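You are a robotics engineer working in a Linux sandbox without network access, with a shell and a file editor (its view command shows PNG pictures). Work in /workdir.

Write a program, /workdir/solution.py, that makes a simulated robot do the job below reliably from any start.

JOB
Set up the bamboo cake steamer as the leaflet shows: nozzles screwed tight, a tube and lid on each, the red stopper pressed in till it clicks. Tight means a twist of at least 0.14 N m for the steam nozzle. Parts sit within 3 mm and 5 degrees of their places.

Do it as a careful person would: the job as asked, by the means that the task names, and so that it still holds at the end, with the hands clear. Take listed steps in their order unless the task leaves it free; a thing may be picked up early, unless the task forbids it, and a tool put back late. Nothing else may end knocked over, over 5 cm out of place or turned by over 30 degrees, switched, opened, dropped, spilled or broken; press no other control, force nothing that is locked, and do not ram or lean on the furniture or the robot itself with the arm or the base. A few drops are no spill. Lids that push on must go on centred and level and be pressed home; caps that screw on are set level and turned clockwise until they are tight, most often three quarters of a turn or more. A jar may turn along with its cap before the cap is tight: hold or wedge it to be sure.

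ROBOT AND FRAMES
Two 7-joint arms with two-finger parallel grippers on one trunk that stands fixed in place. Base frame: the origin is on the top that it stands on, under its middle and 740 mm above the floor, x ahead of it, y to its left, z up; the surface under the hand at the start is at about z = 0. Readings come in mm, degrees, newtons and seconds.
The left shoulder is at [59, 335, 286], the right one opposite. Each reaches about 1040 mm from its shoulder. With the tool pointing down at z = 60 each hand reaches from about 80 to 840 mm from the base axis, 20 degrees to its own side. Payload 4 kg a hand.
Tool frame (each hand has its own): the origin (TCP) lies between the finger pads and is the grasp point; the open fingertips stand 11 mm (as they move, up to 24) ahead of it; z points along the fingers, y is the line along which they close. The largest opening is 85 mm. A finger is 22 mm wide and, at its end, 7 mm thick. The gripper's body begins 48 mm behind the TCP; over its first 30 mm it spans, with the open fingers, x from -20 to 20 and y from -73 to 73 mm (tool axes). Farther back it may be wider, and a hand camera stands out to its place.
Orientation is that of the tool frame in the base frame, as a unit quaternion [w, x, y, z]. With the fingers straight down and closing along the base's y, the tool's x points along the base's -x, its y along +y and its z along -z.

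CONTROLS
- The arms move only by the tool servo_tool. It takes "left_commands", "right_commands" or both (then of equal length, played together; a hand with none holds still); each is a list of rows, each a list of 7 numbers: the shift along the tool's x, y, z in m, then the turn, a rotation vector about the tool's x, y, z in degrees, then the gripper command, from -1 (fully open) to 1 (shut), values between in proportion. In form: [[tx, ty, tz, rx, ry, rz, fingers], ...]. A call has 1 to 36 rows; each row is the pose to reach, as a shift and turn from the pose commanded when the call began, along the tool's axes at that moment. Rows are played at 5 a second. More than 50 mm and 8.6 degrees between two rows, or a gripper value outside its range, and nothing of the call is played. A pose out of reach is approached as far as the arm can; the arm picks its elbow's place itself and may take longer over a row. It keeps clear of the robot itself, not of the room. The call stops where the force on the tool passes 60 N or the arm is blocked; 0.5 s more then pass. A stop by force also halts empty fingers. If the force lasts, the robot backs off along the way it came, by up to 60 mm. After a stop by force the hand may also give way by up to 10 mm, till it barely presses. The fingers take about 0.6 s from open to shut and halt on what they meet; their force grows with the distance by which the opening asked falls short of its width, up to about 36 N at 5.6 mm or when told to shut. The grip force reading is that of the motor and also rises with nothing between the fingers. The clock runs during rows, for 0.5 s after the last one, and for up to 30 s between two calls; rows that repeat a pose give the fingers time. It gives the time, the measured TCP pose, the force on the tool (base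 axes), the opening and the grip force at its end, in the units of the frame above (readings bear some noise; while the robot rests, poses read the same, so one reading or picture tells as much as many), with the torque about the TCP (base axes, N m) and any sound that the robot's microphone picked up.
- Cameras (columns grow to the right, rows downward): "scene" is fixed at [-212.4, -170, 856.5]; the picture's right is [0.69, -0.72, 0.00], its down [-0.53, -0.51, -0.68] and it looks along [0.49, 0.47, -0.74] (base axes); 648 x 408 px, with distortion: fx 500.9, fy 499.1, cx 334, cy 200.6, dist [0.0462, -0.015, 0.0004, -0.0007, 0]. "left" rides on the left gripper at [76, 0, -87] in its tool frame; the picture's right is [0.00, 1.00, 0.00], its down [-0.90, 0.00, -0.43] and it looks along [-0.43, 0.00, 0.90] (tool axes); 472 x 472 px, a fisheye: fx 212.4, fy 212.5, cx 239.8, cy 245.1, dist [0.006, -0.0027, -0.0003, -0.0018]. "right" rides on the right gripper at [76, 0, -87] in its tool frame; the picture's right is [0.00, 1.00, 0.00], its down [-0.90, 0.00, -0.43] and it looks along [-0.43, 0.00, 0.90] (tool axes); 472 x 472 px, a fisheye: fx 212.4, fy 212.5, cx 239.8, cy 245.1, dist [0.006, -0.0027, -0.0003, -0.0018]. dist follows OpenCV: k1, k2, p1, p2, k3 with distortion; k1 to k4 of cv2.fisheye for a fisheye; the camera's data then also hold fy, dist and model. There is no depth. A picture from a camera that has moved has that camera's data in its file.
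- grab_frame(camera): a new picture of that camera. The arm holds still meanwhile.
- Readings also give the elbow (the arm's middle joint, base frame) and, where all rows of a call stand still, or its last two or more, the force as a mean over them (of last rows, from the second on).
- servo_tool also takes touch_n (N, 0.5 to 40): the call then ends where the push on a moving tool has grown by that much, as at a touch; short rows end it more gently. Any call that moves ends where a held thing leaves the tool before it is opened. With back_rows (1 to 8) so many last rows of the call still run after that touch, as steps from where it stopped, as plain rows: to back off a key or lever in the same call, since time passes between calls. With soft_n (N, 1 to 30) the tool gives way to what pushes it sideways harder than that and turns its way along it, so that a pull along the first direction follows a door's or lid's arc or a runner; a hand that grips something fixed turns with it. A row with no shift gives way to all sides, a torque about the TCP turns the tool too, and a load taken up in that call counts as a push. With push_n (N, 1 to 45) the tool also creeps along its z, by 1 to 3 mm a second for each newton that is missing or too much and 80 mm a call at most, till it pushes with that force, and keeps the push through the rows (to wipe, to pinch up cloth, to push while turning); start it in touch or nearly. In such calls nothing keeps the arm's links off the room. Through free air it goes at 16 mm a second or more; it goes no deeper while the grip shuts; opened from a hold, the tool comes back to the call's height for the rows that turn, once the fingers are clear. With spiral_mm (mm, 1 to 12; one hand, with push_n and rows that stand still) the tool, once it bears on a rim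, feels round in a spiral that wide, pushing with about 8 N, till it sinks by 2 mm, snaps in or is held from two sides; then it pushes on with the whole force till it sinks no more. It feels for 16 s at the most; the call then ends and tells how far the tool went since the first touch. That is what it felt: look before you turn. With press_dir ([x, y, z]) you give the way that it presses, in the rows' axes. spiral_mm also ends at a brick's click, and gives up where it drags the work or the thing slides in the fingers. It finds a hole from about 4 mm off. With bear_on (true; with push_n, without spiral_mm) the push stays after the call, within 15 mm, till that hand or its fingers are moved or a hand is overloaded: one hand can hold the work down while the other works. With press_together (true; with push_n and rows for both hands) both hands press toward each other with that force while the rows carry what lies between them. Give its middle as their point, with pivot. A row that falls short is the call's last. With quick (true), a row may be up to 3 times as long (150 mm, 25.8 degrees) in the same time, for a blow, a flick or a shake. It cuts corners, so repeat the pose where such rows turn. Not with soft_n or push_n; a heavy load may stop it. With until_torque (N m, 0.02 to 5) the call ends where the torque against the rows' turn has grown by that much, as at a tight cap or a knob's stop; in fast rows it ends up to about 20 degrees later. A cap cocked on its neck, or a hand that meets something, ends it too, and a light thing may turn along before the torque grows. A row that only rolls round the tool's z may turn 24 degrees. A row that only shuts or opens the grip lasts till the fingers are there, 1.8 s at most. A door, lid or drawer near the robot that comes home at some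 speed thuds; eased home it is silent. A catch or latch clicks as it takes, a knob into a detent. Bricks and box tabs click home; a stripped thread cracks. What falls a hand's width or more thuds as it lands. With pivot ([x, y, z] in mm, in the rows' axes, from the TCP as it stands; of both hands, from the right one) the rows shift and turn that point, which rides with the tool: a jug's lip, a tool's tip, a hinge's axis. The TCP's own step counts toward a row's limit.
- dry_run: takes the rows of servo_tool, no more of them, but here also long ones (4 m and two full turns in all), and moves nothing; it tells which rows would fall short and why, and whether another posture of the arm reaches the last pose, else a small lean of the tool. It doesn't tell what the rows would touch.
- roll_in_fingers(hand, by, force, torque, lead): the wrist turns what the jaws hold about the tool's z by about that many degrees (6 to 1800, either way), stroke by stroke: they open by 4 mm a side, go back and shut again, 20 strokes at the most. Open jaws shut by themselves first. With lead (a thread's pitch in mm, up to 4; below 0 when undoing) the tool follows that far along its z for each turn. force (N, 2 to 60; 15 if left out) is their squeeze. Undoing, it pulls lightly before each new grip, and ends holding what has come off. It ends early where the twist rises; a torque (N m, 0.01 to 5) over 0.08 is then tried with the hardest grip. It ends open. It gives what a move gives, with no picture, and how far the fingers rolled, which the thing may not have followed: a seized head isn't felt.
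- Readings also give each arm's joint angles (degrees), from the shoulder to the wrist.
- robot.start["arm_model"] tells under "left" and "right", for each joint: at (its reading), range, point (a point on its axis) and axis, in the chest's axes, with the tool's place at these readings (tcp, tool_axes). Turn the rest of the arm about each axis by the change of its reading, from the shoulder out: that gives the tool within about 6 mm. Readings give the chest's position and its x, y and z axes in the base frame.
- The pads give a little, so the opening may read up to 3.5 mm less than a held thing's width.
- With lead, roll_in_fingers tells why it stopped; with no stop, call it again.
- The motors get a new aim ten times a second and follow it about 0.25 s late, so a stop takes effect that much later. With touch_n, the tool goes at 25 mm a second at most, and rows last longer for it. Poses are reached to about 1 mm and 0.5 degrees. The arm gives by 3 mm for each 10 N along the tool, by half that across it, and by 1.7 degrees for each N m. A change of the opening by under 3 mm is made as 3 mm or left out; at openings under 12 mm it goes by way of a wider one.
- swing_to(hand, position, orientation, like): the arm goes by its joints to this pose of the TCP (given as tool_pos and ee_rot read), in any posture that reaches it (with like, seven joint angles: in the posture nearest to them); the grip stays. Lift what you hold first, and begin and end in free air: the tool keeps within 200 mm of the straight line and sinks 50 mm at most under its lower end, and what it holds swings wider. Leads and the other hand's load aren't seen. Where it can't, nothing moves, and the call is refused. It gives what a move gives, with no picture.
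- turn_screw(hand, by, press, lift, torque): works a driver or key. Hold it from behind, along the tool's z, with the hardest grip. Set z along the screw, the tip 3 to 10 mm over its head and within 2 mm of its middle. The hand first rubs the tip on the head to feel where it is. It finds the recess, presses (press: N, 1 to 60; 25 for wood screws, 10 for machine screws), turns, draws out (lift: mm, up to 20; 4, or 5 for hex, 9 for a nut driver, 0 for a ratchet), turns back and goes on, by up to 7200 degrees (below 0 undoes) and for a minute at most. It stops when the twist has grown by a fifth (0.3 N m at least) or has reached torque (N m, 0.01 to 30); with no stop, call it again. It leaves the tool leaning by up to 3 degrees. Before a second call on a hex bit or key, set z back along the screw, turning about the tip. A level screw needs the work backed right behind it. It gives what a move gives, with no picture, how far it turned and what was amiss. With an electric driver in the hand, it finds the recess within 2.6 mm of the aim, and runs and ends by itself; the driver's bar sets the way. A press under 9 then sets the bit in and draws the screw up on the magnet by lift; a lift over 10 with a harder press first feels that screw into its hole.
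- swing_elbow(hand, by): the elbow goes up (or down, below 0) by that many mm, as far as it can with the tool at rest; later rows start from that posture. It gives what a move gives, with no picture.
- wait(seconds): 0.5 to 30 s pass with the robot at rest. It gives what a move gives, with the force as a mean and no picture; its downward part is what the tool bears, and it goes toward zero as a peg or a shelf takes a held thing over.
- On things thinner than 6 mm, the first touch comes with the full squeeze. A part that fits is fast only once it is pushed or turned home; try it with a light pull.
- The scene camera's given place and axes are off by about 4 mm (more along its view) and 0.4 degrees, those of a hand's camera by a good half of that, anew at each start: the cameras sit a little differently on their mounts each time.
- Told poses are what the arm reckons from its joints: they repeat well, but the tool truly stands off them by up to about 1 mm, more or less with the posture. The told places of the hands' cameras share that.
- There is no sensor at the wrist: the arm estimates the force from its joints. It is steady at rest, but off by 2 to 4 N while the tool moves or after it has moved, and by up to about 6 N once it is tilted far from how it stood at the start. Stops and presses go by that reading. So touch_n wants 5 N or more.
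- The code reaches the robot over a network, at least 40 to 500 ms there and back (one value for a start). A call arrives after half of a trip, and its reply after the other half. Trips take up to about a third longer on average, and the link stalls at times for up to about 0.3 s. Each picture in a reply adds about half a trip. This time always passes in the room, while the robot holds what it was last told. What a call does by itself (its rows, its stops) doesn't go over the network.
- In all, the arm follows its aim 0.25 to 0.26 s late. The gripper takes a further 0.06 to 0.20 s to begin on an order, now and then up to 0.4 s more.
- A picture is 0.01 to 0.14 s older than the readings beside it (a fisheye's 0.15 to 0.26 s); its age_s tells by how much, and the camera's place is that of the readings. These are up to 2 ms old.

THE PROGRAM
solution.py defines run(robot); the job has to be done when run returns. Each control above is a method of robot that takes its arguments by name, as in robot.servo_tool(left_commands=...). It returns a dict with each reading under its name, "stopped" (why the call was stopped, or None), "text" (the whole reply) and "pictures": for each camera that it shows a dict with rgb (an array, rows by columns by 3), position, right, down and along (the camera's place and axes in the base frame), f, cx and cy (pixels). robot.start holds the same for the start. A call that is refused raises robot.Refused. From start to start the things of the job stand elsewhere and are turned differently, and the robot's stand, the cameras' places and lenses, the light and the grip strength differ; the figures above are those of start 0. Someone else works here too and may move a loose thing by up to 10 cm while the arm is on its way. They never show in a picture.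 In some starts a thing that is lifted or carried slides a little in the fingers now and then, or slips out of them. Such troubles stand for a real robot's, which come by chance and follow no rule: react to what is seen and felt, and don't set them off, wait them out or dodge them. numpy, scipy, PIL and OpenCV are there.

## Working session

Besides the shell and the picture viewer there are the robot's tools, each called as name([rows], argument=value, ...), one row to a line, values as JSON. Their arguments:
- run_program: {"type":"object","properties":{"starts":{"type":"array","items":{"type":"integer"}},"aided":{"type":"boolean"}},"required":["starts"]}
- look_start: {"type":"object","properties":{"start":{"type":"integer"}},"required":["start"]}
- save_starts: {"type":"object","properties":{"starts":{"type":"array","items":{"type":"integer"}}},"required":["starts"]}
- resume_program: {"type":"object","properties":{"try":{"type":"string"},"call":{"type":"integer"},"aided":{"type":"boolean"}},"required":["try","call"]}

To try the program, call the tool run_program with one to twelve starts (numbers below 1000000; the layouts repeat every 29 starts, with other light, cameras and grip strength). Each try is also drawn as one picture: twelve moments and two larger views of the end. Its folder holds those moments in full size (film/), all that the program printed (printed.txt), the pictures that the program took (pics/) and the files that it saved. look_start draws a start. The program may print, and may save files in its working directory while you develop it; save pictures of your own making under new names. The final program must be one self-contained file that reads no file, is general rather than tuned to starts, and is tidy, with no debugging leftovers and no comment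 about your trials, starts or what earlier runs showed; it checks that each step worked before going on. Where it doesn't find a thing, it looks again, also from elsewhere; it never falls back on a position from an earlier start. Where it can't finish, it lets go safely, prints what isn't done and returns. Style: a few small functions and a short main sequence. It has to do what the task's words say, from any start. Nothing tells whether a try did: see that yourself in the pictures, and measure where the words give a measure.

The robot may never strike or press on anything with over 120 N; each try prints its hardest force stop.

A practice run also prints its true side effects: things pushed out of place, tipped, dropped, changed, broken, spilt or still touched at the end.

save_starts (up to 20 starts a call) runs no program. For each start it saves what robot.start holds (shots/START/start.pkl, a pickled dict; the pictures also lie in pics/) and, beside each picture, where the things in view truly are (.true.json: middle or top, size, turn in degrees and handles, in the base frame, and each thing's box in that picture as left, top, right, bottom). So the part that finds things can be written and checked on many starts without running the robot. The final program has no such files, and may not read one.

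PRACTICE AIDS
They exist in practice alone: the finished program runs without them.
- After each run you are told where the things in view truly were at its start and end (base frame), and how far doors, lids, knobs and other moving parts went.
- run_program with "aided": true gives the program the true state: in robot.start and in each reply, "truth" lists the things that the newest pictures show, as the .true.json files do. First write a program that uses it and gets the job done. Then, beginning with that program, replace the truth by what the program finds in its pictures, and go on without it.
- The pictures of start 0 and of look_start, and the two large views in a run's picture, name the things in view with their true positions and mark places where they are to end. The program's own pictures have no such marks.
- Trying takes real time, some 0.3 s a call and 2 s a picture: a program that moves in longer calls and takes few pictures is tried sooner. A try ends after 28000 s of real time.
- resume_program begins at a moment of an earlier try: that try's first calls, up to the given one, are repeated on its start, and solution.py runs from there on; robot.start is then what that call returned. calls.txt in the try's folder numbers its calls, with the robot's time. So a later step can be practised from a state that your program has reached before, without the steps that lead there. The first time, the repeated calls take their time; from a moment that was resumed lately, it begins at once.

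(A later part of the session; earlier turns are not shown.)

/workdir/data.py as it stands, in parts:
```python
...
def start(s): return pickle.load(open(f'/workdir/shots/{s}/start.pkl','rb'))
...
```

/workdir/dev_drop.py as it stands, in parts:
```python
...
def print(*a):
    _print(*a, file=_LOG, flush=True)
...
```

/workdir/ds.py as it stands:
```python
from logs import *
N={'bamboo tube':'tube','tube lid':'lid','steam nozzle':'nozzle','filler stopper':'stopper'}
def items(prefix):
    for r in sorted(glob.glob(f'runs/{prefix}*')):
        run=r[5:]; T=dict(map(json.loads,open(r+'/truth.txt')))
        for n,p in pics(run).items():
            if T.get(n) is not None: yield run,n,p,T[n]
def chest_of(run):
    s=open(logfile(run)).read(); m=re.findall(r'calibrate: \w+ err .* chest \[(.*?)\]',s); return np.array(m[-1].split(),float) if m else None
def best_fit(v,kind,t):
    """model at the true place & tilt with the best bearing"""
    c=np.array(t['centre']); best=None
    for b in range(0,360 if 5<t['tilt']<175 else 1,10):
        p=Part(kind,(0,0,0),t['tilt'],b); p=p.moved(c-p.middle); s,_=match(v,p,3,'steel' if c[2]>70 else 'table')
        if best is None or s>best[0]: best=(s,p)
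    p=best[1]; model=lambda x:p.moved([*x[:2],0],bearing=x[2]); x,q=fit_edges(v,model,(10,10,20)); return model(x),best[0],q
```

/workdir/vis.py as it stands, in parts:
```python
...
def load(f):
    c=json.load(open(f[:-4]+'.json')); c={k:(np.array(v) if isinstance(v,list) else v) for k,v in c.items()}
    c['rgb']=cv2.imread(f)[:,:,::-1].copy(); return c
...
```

```bash
cd /workdir && cat src/e_skills.py
```

```text
# ---------------------------------------------------------------- looking round

def overlook(arm, point):
    """A pose high over a point, or as near as is in easy reach."""
    way = point - arm.shoulder
    return arm.outpost(arm.sign * bearing_of(way), np.clip(np.hypot(*way[:2]) - 20, 300, 560), 310)


def survey(cell, kinds):
    """Looks from one place after another until the chest and all parts of these kinds are found."""
    ends = [] if cell.chest is None else [along_chest(cell.chest, offset, 0) for offset in (0, -190, 190)]
    places = [(cell.working, overlook(cell.working, end)) for end in ends]
    places += [(arm, arm.outpost(bearing, radius, 300)) for arm in cell.arms
               for bearing, radius in ((35, 370), (-10, 330), (-60, 330), (-25, 520), (70, 330))]
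    for arm, pose in places:
        if cell.lacks(kinds):
            arm.go(pose)
            cell.note(arm.look())


def calibrate(arm):
    """Finds how the hand's camera truly sits, and where the chest is, by looking at it from four sides."""
    cell = arm.cell
    spot = min((cell.top(seat).foot for seat in range(4)), key=lambda foot: abs(gap(foot, arm.shoulder) - 450))
    poses = [np.r_[spot[:2], 175, bearing_of(spot - arm.shoulder) + roll, 0] for roll in (-120, -40, 40, 120)]
    if any(arm.joints(pose) is None for pose in poses):
        return
    marks = []
    for pose in poses:
        arm.go(pose)
        view = arm.look()
        cell.note(view)
        found = {seat: sight(view, cell.top(seat), 20) for seat in range(4) if view.shows(cell.top(seat))}
        marks += [(view, seat, part.middle[2], view.project(part.middle)) for seat, part in found.items() if part]

    def misses(values):
        return np.concatenate([view.mount(values[3:]).project(along_chest(cell.chest + values[:3], SEATS[seat], z)) - pixel
                               for view, seat, z, pixel in marks] + [values[3:] / (8, 8, 8, 1, 1, 1)])

    fit = least_squares(misses, np.zeros(9), loss="soft_l1", f_scale=0.3) if len(marks) > 5 else None
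    if fit is None or np.percentile(np.abs(fit.fun), 75) > 1:
        find_chest_again(arm)
    cell.chest, arm.camera_error = cell.chest + fit.x[:3], fit.x[3:]


def find_chest_again(arm):
    """Looks for the chest from high over where it was, and gives up the present attempt."""
    cell = arm.cell
    arm.go(overlook(arm, along_chest(cell.chest, 0, 0)))
    chest = find_chest(arm.look(), cell.tops())
    cell.chest = cell.chest if chest is None else chest
    raise Setback("the chest is not where it was")


def look_over(arm, seat):
    """Looks at a seat from just above, and strikes from the record what is missing there."""
    cell, view = arm.cell, arm.look()
    while len(cell.stacks[seat]) > 1 and match(view, cell.top(seat), 12)[0] < 0.3:
        kind = cell.stacks[seat].pop()
        cell.upset.add(kind)
        cell.done.discard((kind, seat))


# ---------------------------------------------------------------- picking and placing

def hover(part):
    """How far above its grip, and back from it, the hand looks at a part."""
    return max(60, 103 - part.at(KINDS[part.kind].grip)[2]), 0


def seat_stance(arm, held, seat):
    """The cost and the pose of setting a held part on a seat, and the way from there to where the hand looks."""
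    top, part = arm.cell.top(seat), arm.cell.seated(seat, held.kind, KINDS[held.kind].set_on)
    away = (top.at(top.length)[2] - part.foot[2] + 22, 45)
    if abs(held.lean) > 14:
        return np.inf, None, away
    return *arm.stance(held, part, spread(part), away), away


def best_grip(cell, part, seat, leans=range(-170, 181, 10)):
    """The best way to take a part, best of all straight on to its seat: (cost, arm, held, pose)."""
    ways = []
    for arm, lean in product(cell.arms, leans):
        held = grip_on(part, lean)
        cost, pose = arm.stance(held, part, spread(part), hover(part))
        if pose is not None:
            if not part.lean:
                cost += 2 * abs(pose[4]) + min(seat_stance(arm, held, seat)[0], 300)
            elif abs(swerve(part, pose[3])) > 20:
                cost += 800 + 2 * abs(pose[4])
            else:
                cost += 300 + 3 * shortfall(held) + 200 * (shortfall(held) > KINDS[part.kind].rights)
            cost += 15 * arm.is_at(arm.parking, 30) + 40 * (not arm.camera_error.any())
            ways.append((cost, arm, held, pose))
    return min(ways, key=lambda way: way[0], default=(np.inf, None, None, None))


def choose(cell, kind, seat):
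    """The next part of a kind, upset ones first and then from right to left, with the way to take it."""
    for _ in range(2):
        survey(cell, [kind])
        parts = [part for part in cell.loose if part.kind == kind]
        for part in sorted(parts, key=lambda part: (part.foot[2] < 5, part.middle[1])):
            cost, *way = best_grip(cell, part, seat)
            if cost < np.inf:
                return part, *way
        cell.upset.add(kind)
        for part in parts:
            cell.forget(part)
    raise Unfinished(f"no {kind} is found within reach")


def approach(cell, kind, seat):
    """Brings a hand over a part and sights it from there. Gives the part, the arm, the grip and its pose."""
    for last in (False, False, True):
        part, arm, held, pose = choose(cell, kind, seat)
        arm.asked_opening = 85 if endwise(part, pose[3]) else spread(part)
        arm.go(raised(pose, *hover(part)))
        view = arm.look()
        cell.note(view)
        near = next((other for other in cell.loose if gap(other.middle, part.middle) < 35), part)
        exact = sight(view, part if last else near, 12)
        cell.forget(part)
        cell.loose += [exact] if exact else []
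        if exact and (exact.kind, exact.lean) == (kind, part.lean) and gap(exact.middle, part.middle) < 20:
            turned = wrap(exact.bearing - part.bearing, KINDS[kind].period) * (0 < part.lean < 180)
            pose = pose_for(held, exact, pose[3] + turned)
            hand = np.vstack(hand_blocks(arm.asked_opening, cut=10))
            if abs(turned) < 30 and room(hand, pose, cell.obstacles(arm, exact)) > 2:
                return exact, arm, held, pose
        cell.upset.add(kind)
    raise Setback(f"the {kind} is not as it was seen")


def pick(cell, kind, seat):
    """Takes a part of a kind. Gives the arm that holds it."""
    part, arm, held, pose = approach(cell, kind, seat)
    if arm.follow([raised(pose, *hover(part)), pose], touch_n=9):
        cell.upset.add(kind)
        raise Setback("the fingers met something")
    arm.set_fingers(0)
    cell.forget(part)
    pose = arm.pose()
    arm.held = held.moved((part.middle - pose[:3]) @ turn(*pose[3:]) * (1, 0, 1) - held.middle)
    arm.origin = (part, pose)
    arm.check_hold()
    return arm


def slide(arm, view):
    """How far the held part has slid across the line of sight since it was gripped."""
    part = arm.held.carried(view.pose)
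    ray = (part.middle - view.eye) / np.linalg.norm(part.middle - view.eye)
    across = np.cross(ray, heading(view.pose[3] + 90))
    values, quality = fit_edges(view, lambda values: part.moved(values @ [across, ray]), (10, 10), (8, 5, 3, 2))
    return abs(values[0]) if quality > 0.35 else np.inf


def let_go(arm, rise):
    """Opens the fingers and draws the hand up."""
    arm.held = None
    arm.set_fingers(min(arm.read("opening") + 22, 85))
    arm.follow([raised(arm.pose(), rise)])


def free_spots(arm, seat):
    """Bare places on the table, those on the way to a seat first."""
    cell = arm.cell
    beside, _ = distances(SPOTS, np.array([row for row in cell.obstacles(arm) if row[6] > 0]))
    spots = SPOTS[cell.bare & (beside.min(axis=1) > 50) & (cell.behind(SPOTS) < 0)]
    return sorted(spots, key=lambda spot: gap(spot, cell.top(seat).foot) + gap(spot, arm.pose()))


def landings(arm, seat, rest, askew):
    """Ways to let the held part go so that it comes to rest at a lean: (cost with the next grip, part, pose)."""
    held = arm.held
    wanted = np.copysign(rest, held.lean) - held.lean
    most = np.clip(wanted, *PITCH_RANGE)
    slants = wanted - np.copysign(np.arange(abs(most), -1, -9), most)
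    spots, bearings = free_spots(arm, seat)[::4 if rest else 1], range(0, 360 if 0 < rest < 180 else 1, 45)
    for slant, spot, bearing in product(slants[abs(slants) <= (30 if rest else KINDS[held.kind].rights)], spots, bearings):
        part = Part.resting(held.kind, spot, 0, rest, bearing)
        cost, pose = arm.stance(held.moved(0, lean=slant), part.moved([0, 0, 12]), arm.read("opening") + 22, (50, 0))
        if cost < 100:
            part = part.moved(0, bearing=askew)
            yield cost + best_grip(arm.cell, part, seat, range(-140, 81, 10) if rest else (0, -10, 10))[0], part, pose


def resting_place(arm, seat):
    """Where to put the held part for a better grip, as near upright as can be: (part, pose).
    Failing all else, it is the place from which it was taken."""
    taken, pose = arm.origin
    askew, least, best = swerve(taken, pose[3]), np.inf, arm.origin
    rests = sorted({0, min(KINDS[taken.kind].rests[0], taken.lean), taken.lean})
    for rest in rests if abs(askew) < 20 else rests[1:]:
        for cost, *way in islice(landings(arm, seat, rest, askew), 160 if 0 < rest < 180 else 40):
            least, best = (cost, way) if cost < least else (least, best)
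            if least < (545 if rest else 160):
                break
        if least < np.inf:
            break
    return best


def set_down(arm, seat):
    """Lowers the held part until it or a fingertip is on the table, and lets it go."""
    part, pose = resting_place(arm, seat)
    points = np.r_[arm.held.points(), hand_blocks(arm.read("opening"))[0]] @ turn(*pose[3:]).T
    pose[2] = part.points()[:, 2].min() - points[:, 2].min() - 0.5
    arm.go(raised(pose, 25))
    arm.follow([pose], touch_n=6)
    arm.check_hold()
    let_go(arm, 80)
    arm.cell.loose.append(part)


def insert(arm, seat):
    """Lowers the held part on to its seat, feeling round for it if need be. Tells whether it went on."""
    cell, kind = arm.cell, arm.held.kind
    _, pose, away = seat_stance(arm, arm.held, seat)
    if pose is None or arm.origin[0].lean or abs(arm.read("opening") - KINDS[kind].width) > 4:
        return False
    arm.go(raised(pose, *away))
    view = arm.look()
    found = sight(view, cell.top(seat), 20)
    if found is None:
        find_chest_again(arm)
    cell.chest[:2] += (found.foot - cell.top(seat).foot)[:2]
    if slide(arm, view) > 3:
        return False
    pose = pose_for(arm.held, cell.seated(seat, kind, KINDS[kind].set_on), pose[3])
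    arm.follow([raised(pose, away[0]), raised(pose, away[0] - 15)])
    arm.follow([raised(pose, away[0] - 16)])
    arm.check_hold()
    arm.follow([raised(pose, -6)], touch_n=7)
    if arm.pose()[2] > pose[2] + 3:
        arm.servo([arm.pose()] * 2, push_n=8, spiral_mm=4, press_dir=(-arm.tool_axes()[2]).tolist())
    arm.check_hold()
    if arm.pose()[2] > pose[2] + 3:
        arm.follow([raised(pose, away[0])])
        return False
    return True


def bring(cell, kind, seat):
    """Takes a part of a kind and sets it on a seat."""
    arm = cell.working if cell.working.held else pick(cell, kind, seat)
    cell.heard = ""
    if not insert(arm, seat):
        set_down(arm, seat)
        raise Setback("it needs a new grip")
    cell.stacks[seat].append(kind)
    let_go(arm, 30 if kind in ("stopper", "nozzle") else 60)


# ---------------------------------------------------------------- making fast

def reach(cell, holds, part, opening, height):
    """Brings a hand to some height over a part on the chest. Gives its arm, and its pose at the part."""
    ways = [(*arm.stance(held, part, opening, (60, 0)), arm) for arm, held in product(cell.arms, holds)]
    _, pose, arm = min(ways, key=lambda way: way[0] + 200 * (way[2] is not cell.working))
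    if pose is None:
        raise Unfinished(f"the {part.kind} is out of reach")
    arm.asked_opening = opening
    arm.go(raised(pose, height))
    return arm, pose


def press_stopper(cell, seat):
    """Presses the stopper down with the shut fingertips, ever harder. Tells whether it clicked."""
    stopper = cell.top(seat)
    tips = [Part("stopper", (0, 0, -24) - stopper.length * turn(0, lean)[:, 2], lean) for lean in (0, -10, 10)]
    arm, pose = reach(cell, tips, stopper, 0, 20)
    arm.follow([raised(pose, -6)], touch_n=6)
    for force in (20, 33, 45):
        if force == 20 or "snap" not in cell.heard:
            arm.servo([arm.pose()] * 6, push_n=force)
    arm.follow([raised(pose, 10)])
    arm.asked_opening = spread(stopper)
    arm.follow([raised(pose, 45)])
    return "snap" in cell.heard


def screw_nozzle(cell, seat):
    """Turns the nozzle on a seat clockwise. Tells whether the twist rose to well over what counts as tight."""
    nozzle = cell.seated(seat, "nozzle", 87)
    for _ in range(4):
        arm, pose = reach(cell, [grip_on(nozzle, 0)], nozzle, spread(nozzle), 30)
        if arm.follow([pose], touch_n=9):
            break
        reply = cell.call("roll_in_fingers", hand=arm.side, by=720, force=20, torque=TIGHT, lead=LEAD)
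        arm.set_fingers(spread(nozzle))
        if "rose to" in reply["text"]:
            arm.follow([raised(arm.pose(), 60)])
            return True
        arm.follow([raised(arm.pose(), 30)])
    arm.follow([raised(pose, 60)])
    return False


# ---------------------------------------------------------------- the job

def look_round(cell):
    for arm in cell.arms:
        if not arm.is_at(arm.parking, 30):
            arm.swing(arm.parking)
    survey(cell, KINDS)
    if cell.chest is None:
        raise Setback("the chest is not found")
    cell.backward = heading(cell.chest[2] + 90)
    if sum(cell.behind(part.middle) for part in cell.loose) > 0:
        cell.backward *= -1
    for arm in cell.arms:
        calibrate(arm)


def fit(cell, kind, seat):
    """Brings a part of a kind to a seat, unless it is there already, and makes it fast."""
    if kind not in cell.stacks[seat]:
        bring(cell, kind, seat)
    fasten = {"stopper": press_stopper, "nozzle": screw_nozzle}.get(kind)
    fast = fasten is None or fasten(cell, seat)
    look_over(cell.working, seat)
    if kind not in cell.stacks[seat]:
        raise Setback("it is not on its seat")
    if not fast:
        raise Setback("it is not fast")
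    cell.done.add((kind, seat))


def inspect(cell):
    """Makes sure that each tube still stands with its lid on."""
    for seat in cell.studs()[::-1]:
        lid = cell.seated(seat, "lid")
        arm, _ = reach(cell, [grip_on(lid, 0)], lid, 64, 60)
        look_over(arm, seat)


def stand_back(cell):
    """Puts down what is held and takes the hands away."""
    if cell.working.held:
        set_down(cell.working, 0)
    cell.working.go(cell.working.parking)


def recover(cell):
    """After a setback: draws the working hand up and looks at what is below it."""
    arm = cell.working
    if not arm.held:
        arm.set_fingers(max(arm.read("opening"), 60))
    arm.follow([raised(arm.pose(), max(260 - arm.pose()[2], 0))])
    cell.note(arm.look())


def persist(cell, step, *arguments):
    """Takes a step, and takes it again after each setback. Tells whether it was done."""
    for attempt in range(ATTEMPTS):
        try:
            if attempt:
                recover(cell)
            step(cell, *arguments)
            return True
        except (Setback, Unfinished) as trouble:
            print(step.__name__, *arguments, "-", trouble)
            if isinstance(trouble, Unfinished):
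                break
    return False


def run(robot):
    cell = Cell(robot)
    going = persist(cell, look_round)
    for _ in range(3):
        if going and cell.steps_left():
            going = all(persist(cell, fit, *step) for step in cell.steps_left()) and persist(cell, inspect)
    persist(cell, stand_back)
    for kind, seat in cell.steps_left():
        print(f"Not done: the {kind} on seat {seat}")
```

```bash
cd /workdir && ./build.sh && cp -r src src_v4 && cat edit.py dev.py drop.py && cat t_plan.py t28.py && cat t26.py
```

```text
def edit(p,*pairs):
    s=open(p).read()
    for a,b in pairs:
        assert s.count(a)==1,(p,a,s.count(a)); s=s.replace(a,b)
    open(p,'w').write(s)
def between(p,a,b):
    s=open(p).read(); i=s.index(a); return s[i:s.index(b,i)]


# ======================= dev hooks
import time as _time, traceback as _tb
np.set_printoptions(precision=1, suppress=True, linewidth=200)
import json as _json
_TR = open('truth.txt', 'w')
_LOG = open('log.txt', 'w')
_print = print
def print(*a):
    _print(*a, file=_LOG, flush=True)
_BASE = {'stopped', 'text', 'clock', 'pictures', 'truth', 'chest position', 'chest axes'}
_S = dict(n=0, t0=_time.time(), truth=None)
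_NAME = {'tube': 'bamboo tube', 'lid': 'tube lid', 'nozzle': 'steam nozzle', 'stopper': 'filler stopper'}
_call = Cell.call
def _dcall(self, control, **kw):
    _S['n'] += 1
    if _S['n'] > 1100 or self.readings['clock'] > 2600: raise SystemExit('budget')
    r = _call(self, control, **kw)
    side = kw.get('hand') or kw.get('camera') or ('left' if 'left_commands' in kw else 'right')
    if control == 'grab_frame':
        _S['truth'] = r.get('truth'); print(f"  #{_S['n']} pic {side}", *[f"ODD {t['name']} {t['centre']} tilt {t['tilt']}" for t in _S['truth'] or [] if t['tilt'] > 8 and t['name'] in _NAME.values() and t['centre'][2] < 106]); _TR.write(_json.dumps([_S['n'], _S['truth']]) + '\n'); _TR.flush()
    elif control != 'wait':
        arm = self.arms[side == 'right']
        ex = {k: v for k, v in r.items() if k not in _BASE and not k.startswith(('left_', 'right_', 'stopped in')) and 'joints allow' not in k}
        opt = {k: (len(v) if k.endswith('commands') else v) for k, v in kw.items() if k not in ('hand', 'position', 'orientation', 'like')}
        print(f"  #{_S['n']} {r['clock']} {side[0]} {control[:7]} {' '.join(f'{k[:5]}={v}' for k, v in opt.items())} {arm.pose()} F{arm.read('contact_force')} Tz{arm.read('wrist_torque')[2]:.2f} o{arm.read('opening')} J{arm.read('joint angles').round().astype(int)} {'TOUCH' if 'changed by as much' in (r['stopped'] or '') else (r['stopped'] or '')[:110]} {ex or ''}")
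    return r
Cell.call = _dcall
def _true(kind, at):
    for t in _S['truth'] or []:
        if t['name'] == _NAME.get(kind) and gap(t['centre'], at) < 30: return f"true {t['centre']} tilt {t['tilt']} z {t['foot_top_z']}"
    return ''
_fit_edges, _match, _sight = fit_edges, match, sight
def fit_edges(*a):
    r = _fit_edges(*a); _S['fe'] = r; return r
def match(*a):
    r = _match(*a); _S['m'] = r[0]; return r
def sight(view, part, *a):
    r = _sight(view, part, *a)
    print(f"    sight {part.kind} at {part.middle} score {_S['m']:.2f} q {_S['fe'][1]:.2f} ->", r and (r.middle - part.middle), r and (r.lean, round(r.bearing)), _true(part.kind, part.middle))
    return r
def _wrapf(name, show):
    f = globals()[name]
    def g(*a):
        t = _time.process_time(); r = f(*a); print(f"    {name}: {show(r, *a)} cpu {_time.process_time() - t:.1f}"); return r
    globals()[name] = g
_wrapf('slide', lambda r, arm, view: f"slid {r:.1f} values {_S['fe'][0]} q {_S['fe'][1]:.2f} held {arm.held.foot} {arm.held.lean:.0f} model {arm.held.carried(view.pose).middle} {_true(arm.held.kind, view.pose)}")
_wrapf('calibrate', lambda r, arm: f"{arm.side} err {arm.camera_error.round(2).tolist()} chest {arm.cell.chest}")
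_wrapf('choose', lambda r, *a: f"{r[0].kind} {r[0].middle} lean {r[0].lean} b {r[0].bearing:.0f} {r[1].side} held lean {r[2].lean} pose {r[3]}")
_wrapf('find_parts', lambda r, *a: [(p.kind, *p.middle[:2].round().astype(int).tolist(), *([p.lean, p.bearing] if p.lean else [])) for p in r])
_wrapf('resting_place', lambda r, *a: f'{r[0].middle} lean {r[0].lean} {r[0].bearing} pose {r[1]}')
_wrapf('insert', lambda r, *a: r)
_fit = fit
def fit(cell, kind, seat):
    print(f"== {kind} seat {seat} clock {cell.readings['clock']} real {_time.time() - _S['t0']:.0f}"); return _fit(cell, kind, seat)
_run = run
def run(robot):
    _S.update(n=0, t0=_time.time())
    try: _run(robot)
    except (Exception, SystemExit): print(_tb.format_exc()); _print(_tb.format_exc()[-600:])
    print('calls', _S['n'], 'real', round(_time.time() - _S['t0']))

# ======================= forced drops and aim errors
_D = dict(rng=None, armed=False, plan=None, n={}, bad=set(), off=0)
_pick = pick
def pick(cell, kind, seat):
    if _D['rng'] is None:
        _D['rng'] = rng = np.random.default_rng(int(cell.robot.start['pictures']['left']['rgb'].sum()))
        _D['plan'] = {('stopper', int(rng.integers(0, 2))), ('nozzle', int(rng.integers(1, 3))), ('nozzle', int(rng.integers(3, 5))), ('tube', int(rng.integers(1, 3))), ('tube', int(rng.integers(3, 5))), ('lid', int(rng.integers(1, 4)))}
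    arm = _pick(cell, kind, seat)
    if abs(arm.held.lean) < 14:
        _D['n'][kind] = _D['n'].get(kind, 0) + 1
        _D['armed'] = (kind, _D['n'][kind]) in _D['plan']
    return arm
_call2 = Cell.call
def _dropcall(self, control, **kw):
    key = self.working.side + '_commands'
    if _D['armed'] and control == 'servo_tool' and key in kw and len(kw[key]) >= 6 and self.working.held:
        _D['armed'] = False
        rows = kw[key]; k = int(_D['rng'].integers(2, max(3, min(len(rows) - 3, 8))))
        rows = [r[:6] + [r[6] if i < k else -1] for i, r in enumerate(rows[:k + 5])]
        print('DROP', self.working.held.kind)
        _call2(self, control, **{key: rows})
        r = dict(_call2(self, control, **{key: [[0, 0, 0, 0, 0, 0, 1]]})); r['stopped'] = 'dropped'
        return r
    if control == 'servo_tool' and kw.get('touch_n') == 7 and _D['rng'].random() < _OFFSET:
        a = _D['rng'].uniform(0, 6.28); d = [0.0028 * np.cos(a), 0.0028 * np.sin(a), 0, 0, 0, 0, 0]; print('OFFSET', self.working.held.kind)
        _call2(self, control, **{key: [[*d[:6], 1]]})
    return _call2(self, control, **kw)
Cell.call = _dropcall
_OFFSET = 0.0
_persist = persist
def persist(cell, step, *a):
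    if step is fit and a[1] in _D['bad']:
        cell.done.add(a); return True
    ok = _persist(cell, step, *a)
    if step is fit and not ok:
        print('FAILED', *a); _print('FAILED', *a); _D['bad'].add(a[1]); cell.done.add(a)
        if cell.working.held: _persist(cell, stand_back)
        return True
    return ok
from core import *; from data import *; import time,sys
np.set_printoptions(precision=0,suppress=True)
class R:
    Refused=KeyError
    def __init__(s,st): s.start=st
def setup(s):
    st=start(s); T=true(s); ch=[t for t in T if t[0]=='chest'][0]; cell=Cell(R(st)); cell.chest=np.r_[ch[1][:2],ch[2]]
    cell.loose=[Part.resting(k,c) for k,c,y in T if k in KINDS]; cell.bare|=(SPOTS[:,0]<500)
    cell.backward=heading(cell.chest[2]+90); m=np.mean([cell.behind(p.middle) for p in cell.loose])
    if m>0: cell.backward*=-1
    for a in cell.arms: a.camera_error[0]=1e-6
    cell.info=f"mean {abs(m):.0f} leaflet {[round(cell.behind(t[1])) for t in T if t[0]=='leaflet'][:1]}"
    return cell
if __name__=='__main__':
  for s in range(29):
    cell=setup(s); line=''; t0=time.time()
    for kind, seat in cell.steps_left():
        P=sorted((p for p in cell.loose if p.kind==kind),key=lambda p:p.middle[1])
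        if not P: line+=' ??'; cell.stacks[seat].append(kind); continue
        part=P[0]; cost,arm,held,pose=best_grip(cell,part,seat)
        cell.forget(part)
        if arm is None: line+=f' NONE({kind},{part.middle})'
        else:
            line+=f' {arm.side[0]}{held.lean or ""}'+(f'[{cost:.0f}]' if cost>70 and cost<300 else '')
            if seat_stance(arm,held,seat)[1] is None:
                cell.readings[arm.side+'_tool_pos']=pose[:3]; arm.held=held; arm.origin=(part,pose)
                p,_=resting_place(arm,seat); line+=f'->{p.foot[:2]}' if p is not part else '->NOSPOT'
        cell.stacks[seat].append(kind)
    print(s,cell.info,line,f'{time.time()-t0:.1f}s')
from t_plan import *
# plan-level simulation of righting: random fallen parts; how many put-downs till it can go on its seat
rng=np.random.default_rng(int(sys.argv[1])); from collections import Counter; res={}; worst=0
for trial in range(int(sys.argv[2])):
    s=rng.integers(29); cell=setup(s); kind,lean=[('nozzle',109),('tube',90)][trial%2] if len(sys.argv)>3 else [(k,l) for k in KINDS for l in KINDS[k].rests][trial%7]
    steps=cell.steps_left(); k=rng.choice([i for i,st in enumerate(steps) if st[0]==kind])
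    for kk,seat in steps[:k+1]:
        P=sorted((p for p in cell.loose if p.kind==kk),key=lambda p:p.middle[1])
        if P: last=P[0]; cell.forget(last)
        if (kk,seat)!=steps[k]: cell.stacks[seat].append(kk)
    for _ in range(200):
        xy=last.middle+rng.uniform(0,1)*(cell.top(seat).foot-last.middle)+rng.normal(0,45,3); part=Part.resting(kind,xy,0,lean,rng.uniform(0,360))
        O=np.array([r for r in cell.obstacles(cell.arms[0])[:-0 or None] if 0<r[6] and r[5]!=120])
        if distances(part.points(),O)[0].min()>1: break
    cell.loose.append(part); trace=f'{s} {kind} {lean} {part.middle[:2]} b{part.bearing:.0f} room {distances(part.points(),O)[0].min():.0f}'; out='LOOP'
    for n in range(6):
        t0=time.process_time(); cost,arm,held,pose=best_grip(cell,part,seat)
        if arm is None: out='NOGRIP'; break
        if not part.lean and seat_stance(arm,held,seat)[1] is not None: out=n; break
        cell.forget(part); cell.readings[arm.side+'_tool_pos']=pose[:3]; cell.readings[arm.side+'_opening']=spread(part)-22; arm.held=held; arm.origin=(part,pose)
        part,put=resting_place(arm,seat); arm.held=None; cell.loose.append(part); dt=time.process_time()-t0; worst=max(worst,dt)
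        trace+=f' |{arm.side[0]} p{pose[4]:.0f} -> {part.middle[:2]} L{part.lean} p{put[4]:.0f} {dt:.0f}s'
    res.setdefault((kind,lean),Counter())[out]+=1
    if out in('LOOP','NOGRIP') or out>3: print(out,trace,flush=True)
for k,v in res.items(): print(k,dict(v))
print('worst cpu',worst)
from ds import *
import pickle,sys,core
kind=sys.argv[1]; rec=[r for r in pickle.load(open('lean.pkl','rb')) if r[0]==kind]
V=[(vw(p),t,p,n) for k,t,p,n in rec]; base=list(BANDS[kind])
for v,*_ in V: v.masks['crown']=v.masks['red']; v.masks['boss']=v.masks['yellow']
for name,bands in eval(sys.argv[2]).items():
    BANDS[kind]=bands; out={}
    for v,t,p,n in V:
        seed=v.project(np.array(t['centre'],float)); S={}
        for lean in (0,*KINDS[kind].rests):
            S[lean]=max([s+0.1*(lean==180) for s,q in guesses(v,kind,seed,0,lean) if gap(q.middle,t['centre'])<15],default=0)
        tl=min(S,key=lambda l:abs(l-t['tilt'])); rival=max((l for l in S if l!=tl),key=S.get)
        out.setdefault((tl,'near' if v.eye[2]<260 else 'far'),[]).append((S[tl],S[tl]-S[rival]))
    print(name)
    for k,a in sorted(out.items()):
        a=np.array(a); print('  ',k,len(a),f'score min {a[:,0].min():.2f} med {np.median(a[:,0]):.2f} margins',*(f'{x:.2f}' for x in np.sort(a[:,1])[:9]),f'med {np.median(a[:,1]):.2f}')
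```

```bash
cd /workdir && cat t22.py t14.py ev.py summ.py seg.py; python3 -c "
import pickle
s=pickle.load(open('shots/0/start.pkl','rb'))
for j in s['arm_model']['left']['joints'] if isinstance(s['arm_model']['left'],dict) and 'joints' in s['arm_model']['left'] else s['arm_model']['left'].items(): print(j)
"; nproc
```

```text
from ds import *
import pickle,sys,types
D=[d for d in pickle.load(open('fallen.pkl','rb')) if len(sys.argv)<2 or N[d[2]['name']] in sys.argv[1]]; PC={}; out={}
for run,n,t,ch,fit,T in D:
    P=PC.setdefault(run,None) or PC.__setitem__(run,pics(run)) or PC[run]
    v=vw(P[n]); fitted=[Part(kk,along_chest(ch,SEATS[s],HOME[kk])) for kk,s in fit]
    cell=types.SimpleNamespace(chest=ch,loose=[],upset={N[t['name']]},fitted=lambda:fitted)
    F=find_parts(v,cell); hit=[q for q in F if gap(q.middle,t['centre'])<25]
    fp=[q for q in F if not any(gap(q.middle,u['centre'])<25 and N.get(u['name'])==q.kind for u in T)]
    out.setdefault((N[t['name']],round(t['tilt'])),[]).append((f"{hit[0].lean:.0f}" if hit else '-')+''.join(f'(FP {run[-2:]}#{n} {q.kind} {q.lean})' for q in fp))
for k,v in sorted(out.items()): print(k,*v)
from ds import *
import sys
ims=[]
for run,n in [a.split(':') for a in sys.argv[2:]]:
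    run=glob.glob(f'runs/{sys.argv[1][:3]}_start{run}')[0][5:]; n=int(n); T=dict(map(json.loads,open(f'runs/{run}/truth.txt'))); v=vw(pics(run)[n])
    t=min((t for t in T[n] if t['name'] in N and t['tilt']>15),key=lambda t:np.linalg.norm(t['centre']-v.eye))
    part,s,q=best_fit(v,N[t['name']],t); size=int((part.length+22)*v.scale(part.middle)); S=12
    a=crop(v,part,size,S=S,parts=[part]); c=np.round(v.project(part.middle))
    for f in edges(v,part,2.5)[2]: cv2.circle(a,tuple(np.int32((f-c+size/2)*S)),3,(255,255,0),-1)
    a=cv2.resize(a,(320,320),interpolation=cv2.INTER_AREA); cv2.putText(a,f"{run[-2:]}#{n} t{t['tilt']} s{s:.2f} q{q:.2f}",(2,14),0,.5,(0,255,255),1); ims.append(a)
cv2.imwrite('o.png',grid(ims,5))
import sys,re,json,glob,numpy as np
N={'bamboo tube':'tube','tube lid':'lid','steam nozzle':'nozzle','filler stopper':'stopper'}
def nums(s): return [round(float(x)) for x in re.findall(r'-?\d+\.?\d*',s)]
only=sys.argv[2] if len(sys.argv)>2 else None; lim=int(sys.argv[3]) if len(sys.argv)>3 else 420
for r in sorted(glob.glob(f'runs/{sys.argv[1]}*')):
    T={n:t for n,t in map(json.loads,open(r+'/truth.txt'))}; print(r[5:]); step=None; ev=[]; odd=False; want=None
    def flush():
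        if odd and (not only or step.split()[0] in only): s=' '.join(ev); print('  ',step,s[:lim]+('...'+s[-30:] if len(s)>lim else ''))
    for l in open(r+'/log.txt'):
        if l.startswith('== '):
            s=' '.join(l.split()[1:4:2])
            if s!=step: flush(); step,ev,odd,seen=s,[],False,None
            continue
        if step is None: continue
        kind=step.split()[0]; e=None
        if l.startswith('DROP'): e='DROP'; odd=True
        elif l.startswith('OFFSET'): e='OFF'; odd=True
        elif l.startswith('FAILED'): e='FAILED'; odd=True
        elif m:=re.match(r'\s+#(\d+) pic',l):
            o=[(*map(round,t['centre']),t['tilt']) for t in T.get(int(m[1])) or [] if N.get(t['name'])==kind and t['centre'][2]<110 and (t['tilt']>15)]
            if o and o!=seen: e='T'+str(o).replace(' ','')[1:-1]; seen=o; odd=True; e=f'#{m[1]}'+e
        elif m:=re.search(r'choose: \w+ (\[.*?\]) lean (\S+) b (\S+) (\w)\w+ held lean (\S+) pose (\[.*?\])',l):
            p=nums(m[1]); e=f"c{p[0]},{p[1]}{'^'*(p[2]>70)}"+(f"/L{m[2][:-2]}{m[4]}h{m[5]}" if float(m[2]) else m[4])
        elif 'sight' in l and '-> None' in l: e='x'
        elif m:=re.search(r'resting_place: (\[.*?\]) lean (\S+)',l): e=f"put{nums(m[1])[0]},{nums(m[1])[1]}L{m[2][:-2]}"
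        elif m:=re.search(r'(\S+) touch=6 .* o(\S+) J',l): e=f'o{m[2]}' if ev and ev[-1].startswith('put') else None
        elif 'spira' in l: e='SPIRAL'; odd=True
        elif 'insert: True' in l: e='IN'
        elif m:=re.match(r'fit .* - (.*)',l):
            e={'it needs':'|','the arm does':'|NOGO','not in the':'|LOST','not as it':'|UNSEEN','met something on':'|BUMP','fingers met':'|MET'}
            e=next((v for k,v in e.items() if k in m[1]),'|'+m[1]); odd|=e!='|'
        if e and not (ev[-2:-1]==[e] and e[0]=='c' ) and ev[-1:]!=[e]: ev.append(e)
    flush()
import sys,glob,re,os
for r in sorted(glob.glob(f'runs/{sys.argv[1]}*')):
    f=r+'/log.txt' if os.path.exists(r+'/log.txt') else r+'/printed.txt'
    L=open(f).read().split('\n'); print(r); last=''; rolled=[]; snap=''
    for i,l in enumerate(L):
        if re.match(r'(fit|look_round|inspect|stand_back|Traceback|\w+Error|SystemExit)',l):
            ctx=''
            if 'new grip' in l:
                j=max(k for k in range(i) if L[k].startswith('== ')); seg=L[j:i]
                sl=[x for x in seg if 'slide:' in x]; ins=[k for k,x in enumerate(seg) if 'insert: False' in x]
                touched=ins and any('touch=7' in x for x in seg[:ins[0]])
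                m=sl and re.search(r'slid (\S+) values (\[.*?\]) q (\S+).*model (\[.*?\]) (true \[.*?\] tilt \d+)?',sl[0])
                ctx=('restage' if not sl else f"{'RIM' if touched else 'seen'} {m[2]} q{m[3]} {m[4]} {m[5]}")
                if 'restage' in ctx: ctx+=' '+' '.join(re.findall(r'lean \S+',[x for x in seg if 'choose' in x][0])) if any('choose' in x for x in seg) else ''
            print('   ',l[:100],ctx)
        m=re.search(r'ODD (.*)',l)
        if m and m[1][-8:]!=last[-8:]: print('      ODD',m[1][:120]); last=m[1]
        m=re.search(r"'fingers rolled': ([\d.]+)",l)
        if m: rolled.append(m[1][:-2]+('*' if 'rose to' in l else ''))
        if 'snap' in l: snap+=' '+re.search(r'(push_|touch)=\d+',l)[0]
    print('    rolled',*rolled,'snap',snap)
import sys,re
run,a,b=sys.argv[1],int(sys.argv[2]),int(sys.argv[3]); n=0
for l in open(f'runs/{run}/log.txt'):
    m=re.match(r'\s+#(\d+)',l); n=int(m[1]) if m else n
    if a<=n<=b and 'find_parts' not in l:
        l=re.sub(r' +',' ',re.sub(r' Tz\S+|servo_t| cpu \S+|left_=|right=','',l.rstrip())).replace('[ ','[').replace(' ]',']')
        print(l[:int(sys.argv[4]) if len(sys.argv)>4 else 200])
('at', [-6.78, 3.27, 22.03, 93.09, -1.23, 83.91, -151.06])
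('range', [[-175.0, 175.0], [-126.0, 126.0], [-175.0, 175.0], [2.0, 145.0], [-175.0, 175.0], [-117.0, 117.0], [-175.0, 175.0]])
('point', [[60.0, 330.0, -128.3], [59.4, 335.3, 0.0], [70.5, 343.1, 210.1], [85.5, 338.9, 420.0], [270.0, 433.5, 397.6], [362.2, 484.3, 386.3], [362.2, 484.1, 218.9]])
('axis', [[0.0, 0.0, -1.0], [-0.1181, 0.993, 0.0], [0.0566, 0.0067, 0.9984], [-0.4814, 0.8762, 0.0214], [0.8703, 0.4808, -0.1067], [-0.4835, 0.8753, 0.0001], [-0.0006, -0.0002, -1.0]])
('slides', [False, False, False, False, False, False, False])
('tcp', [362.1, 484.1, 76.8])
('tool_axes', [[-1.0, 0.0004, 0.0006], [0.0004, 1.0, -0.0002], [-0.0006, -0.0002, -1.0]])
2
```

```bash
cd /workdir && cat ds.py t25.py t21.py | cut -c1-260; grep -c "met something on" runs/01[3-6]*/log.txt | grep -v ":0"
```

```text
from logs import *
N={'bamboo tube':'tube','tube lid':'lid','steam nozzle':'nozzle','filler stopper':'stopper'}
def items(prefix):
    for r in sorted(glob.glob(f'runs/{prefix}*')):
        run=r[5:]; T=dict(map(json.loads,open(r+'/truth.txt')))
        for n,p in pics(run).items():
            if T.get(n) is not None: yield run,n,p,T[n]
def chest_of(run):
    s=open(logfile(run)).read(); m=re.findall(r'calibrate: \w+ err .* chest \[(.*?)\]',s); return np.array(m[-1].split(),float) if m else None
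def best_fit(v,kind,t):
    """model at the true place & tilt with the best bearing"""
    c=np.array(t['centre']); best=None
    for b in range(0,360 if 5<t['tilt']<175 else 1,10):
        p=Part(kind,(0,0,0),t['tilt'],b); p=p.moved(c-p.middle); s,_=match(v,p,3,'steel' if c[2]>70 else 'table')
        if best is None or s>best[0]: best=(s,p)
    p=best[1]; model=lambda x:p.moved([*x[:2],0],bearing=x[2]); x,q=fit_edges(v,model,(10,10,20)); return model(x),best[0],q
from ds import *
import pickle
# close views of stoppers and nozzles (any lean), cached as light records
rec=[]; cnt={}
for run,n,p,T in (*items('014'),*items('015')):
    js=json.load(open(p['file'][:-4]+'.json')); cam=js.get('camera',js); eye=np.array(cam['position'])
    for t in T:
        k=N.get(t['name'])
        if k in ('stopper','nozzle','lid') and t['centre'][2]<25 and gap(eye,t['centre'])<0.9*(eye[2]-15) and eye[2]<420:
            key=(run,k,t['tilt']>15,eye[2]<260,*(np.round(np.array(t['centre'])/20) if t['tilt']>15 else ())); cnt[key]=cnt.get(key,0)+1
            if cnt[key]<=2: rec.append((k,t,p,n))
pickle.dump(rec,open('lean.pkl','wb'))
from collections import Counter
print(Counter((k,round(t['tilt'])) for k,t,p,n in rec))
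from ds import *
import pickle
R=sorted(pickle.load(open('fc0.pkl','rb'))+pickle.load(open('fc1.pkl','rb')),key=lambda r:(r[2]['name'],r[2]['tilt'],r[0],r[1]))
print('cpu',np.percentile([r[5] for r in R],[50,90,100]))
for run,n,t,T,C,dt,eye in R:
    k=N[t['name']]; near={}; fp=(0,)
    for s,q,kind,foot,lean,b,tk in C:
        if tk>0.3: continue
        p=Part(kind,foot,lean,b)
        if gap(p.middle,t['centre'])<20:
            if kind==k and s*q>np.prod(near.get(lean,(0,0))): near[lean]=(s,q)
        elif not any(gap(p.middle,u['centre'])<35 for u in T if u['name'] in N) and s*q>fp[0]: fp=(s*q,kind,lean,round(s,2),round(q,2),*p.middle.round().astype(int).tolist())
    good=[l for l in near if abs(l-t['tilt'])<8]; best=max(near,key=lambda l:np.prod(near[l]),default=None)
    ok=good and best==good[0] and np.prod(near[best])>0.5
    if not ok or fp[0]>0.25: print(run[-2:],n,k,round(t['tilt']),f"d{np.linalg.norm(eye-t['centre']):.0f}",' '.join(f'{l}:{s:.2f},{q:.2f}' for l,(s,q) in near.items()),'FP '+str(fp[1:]) if fp[0]>0.2 else '')
runs/015_start50/log.txt:1
runs/016_start28/log.txt:118
```

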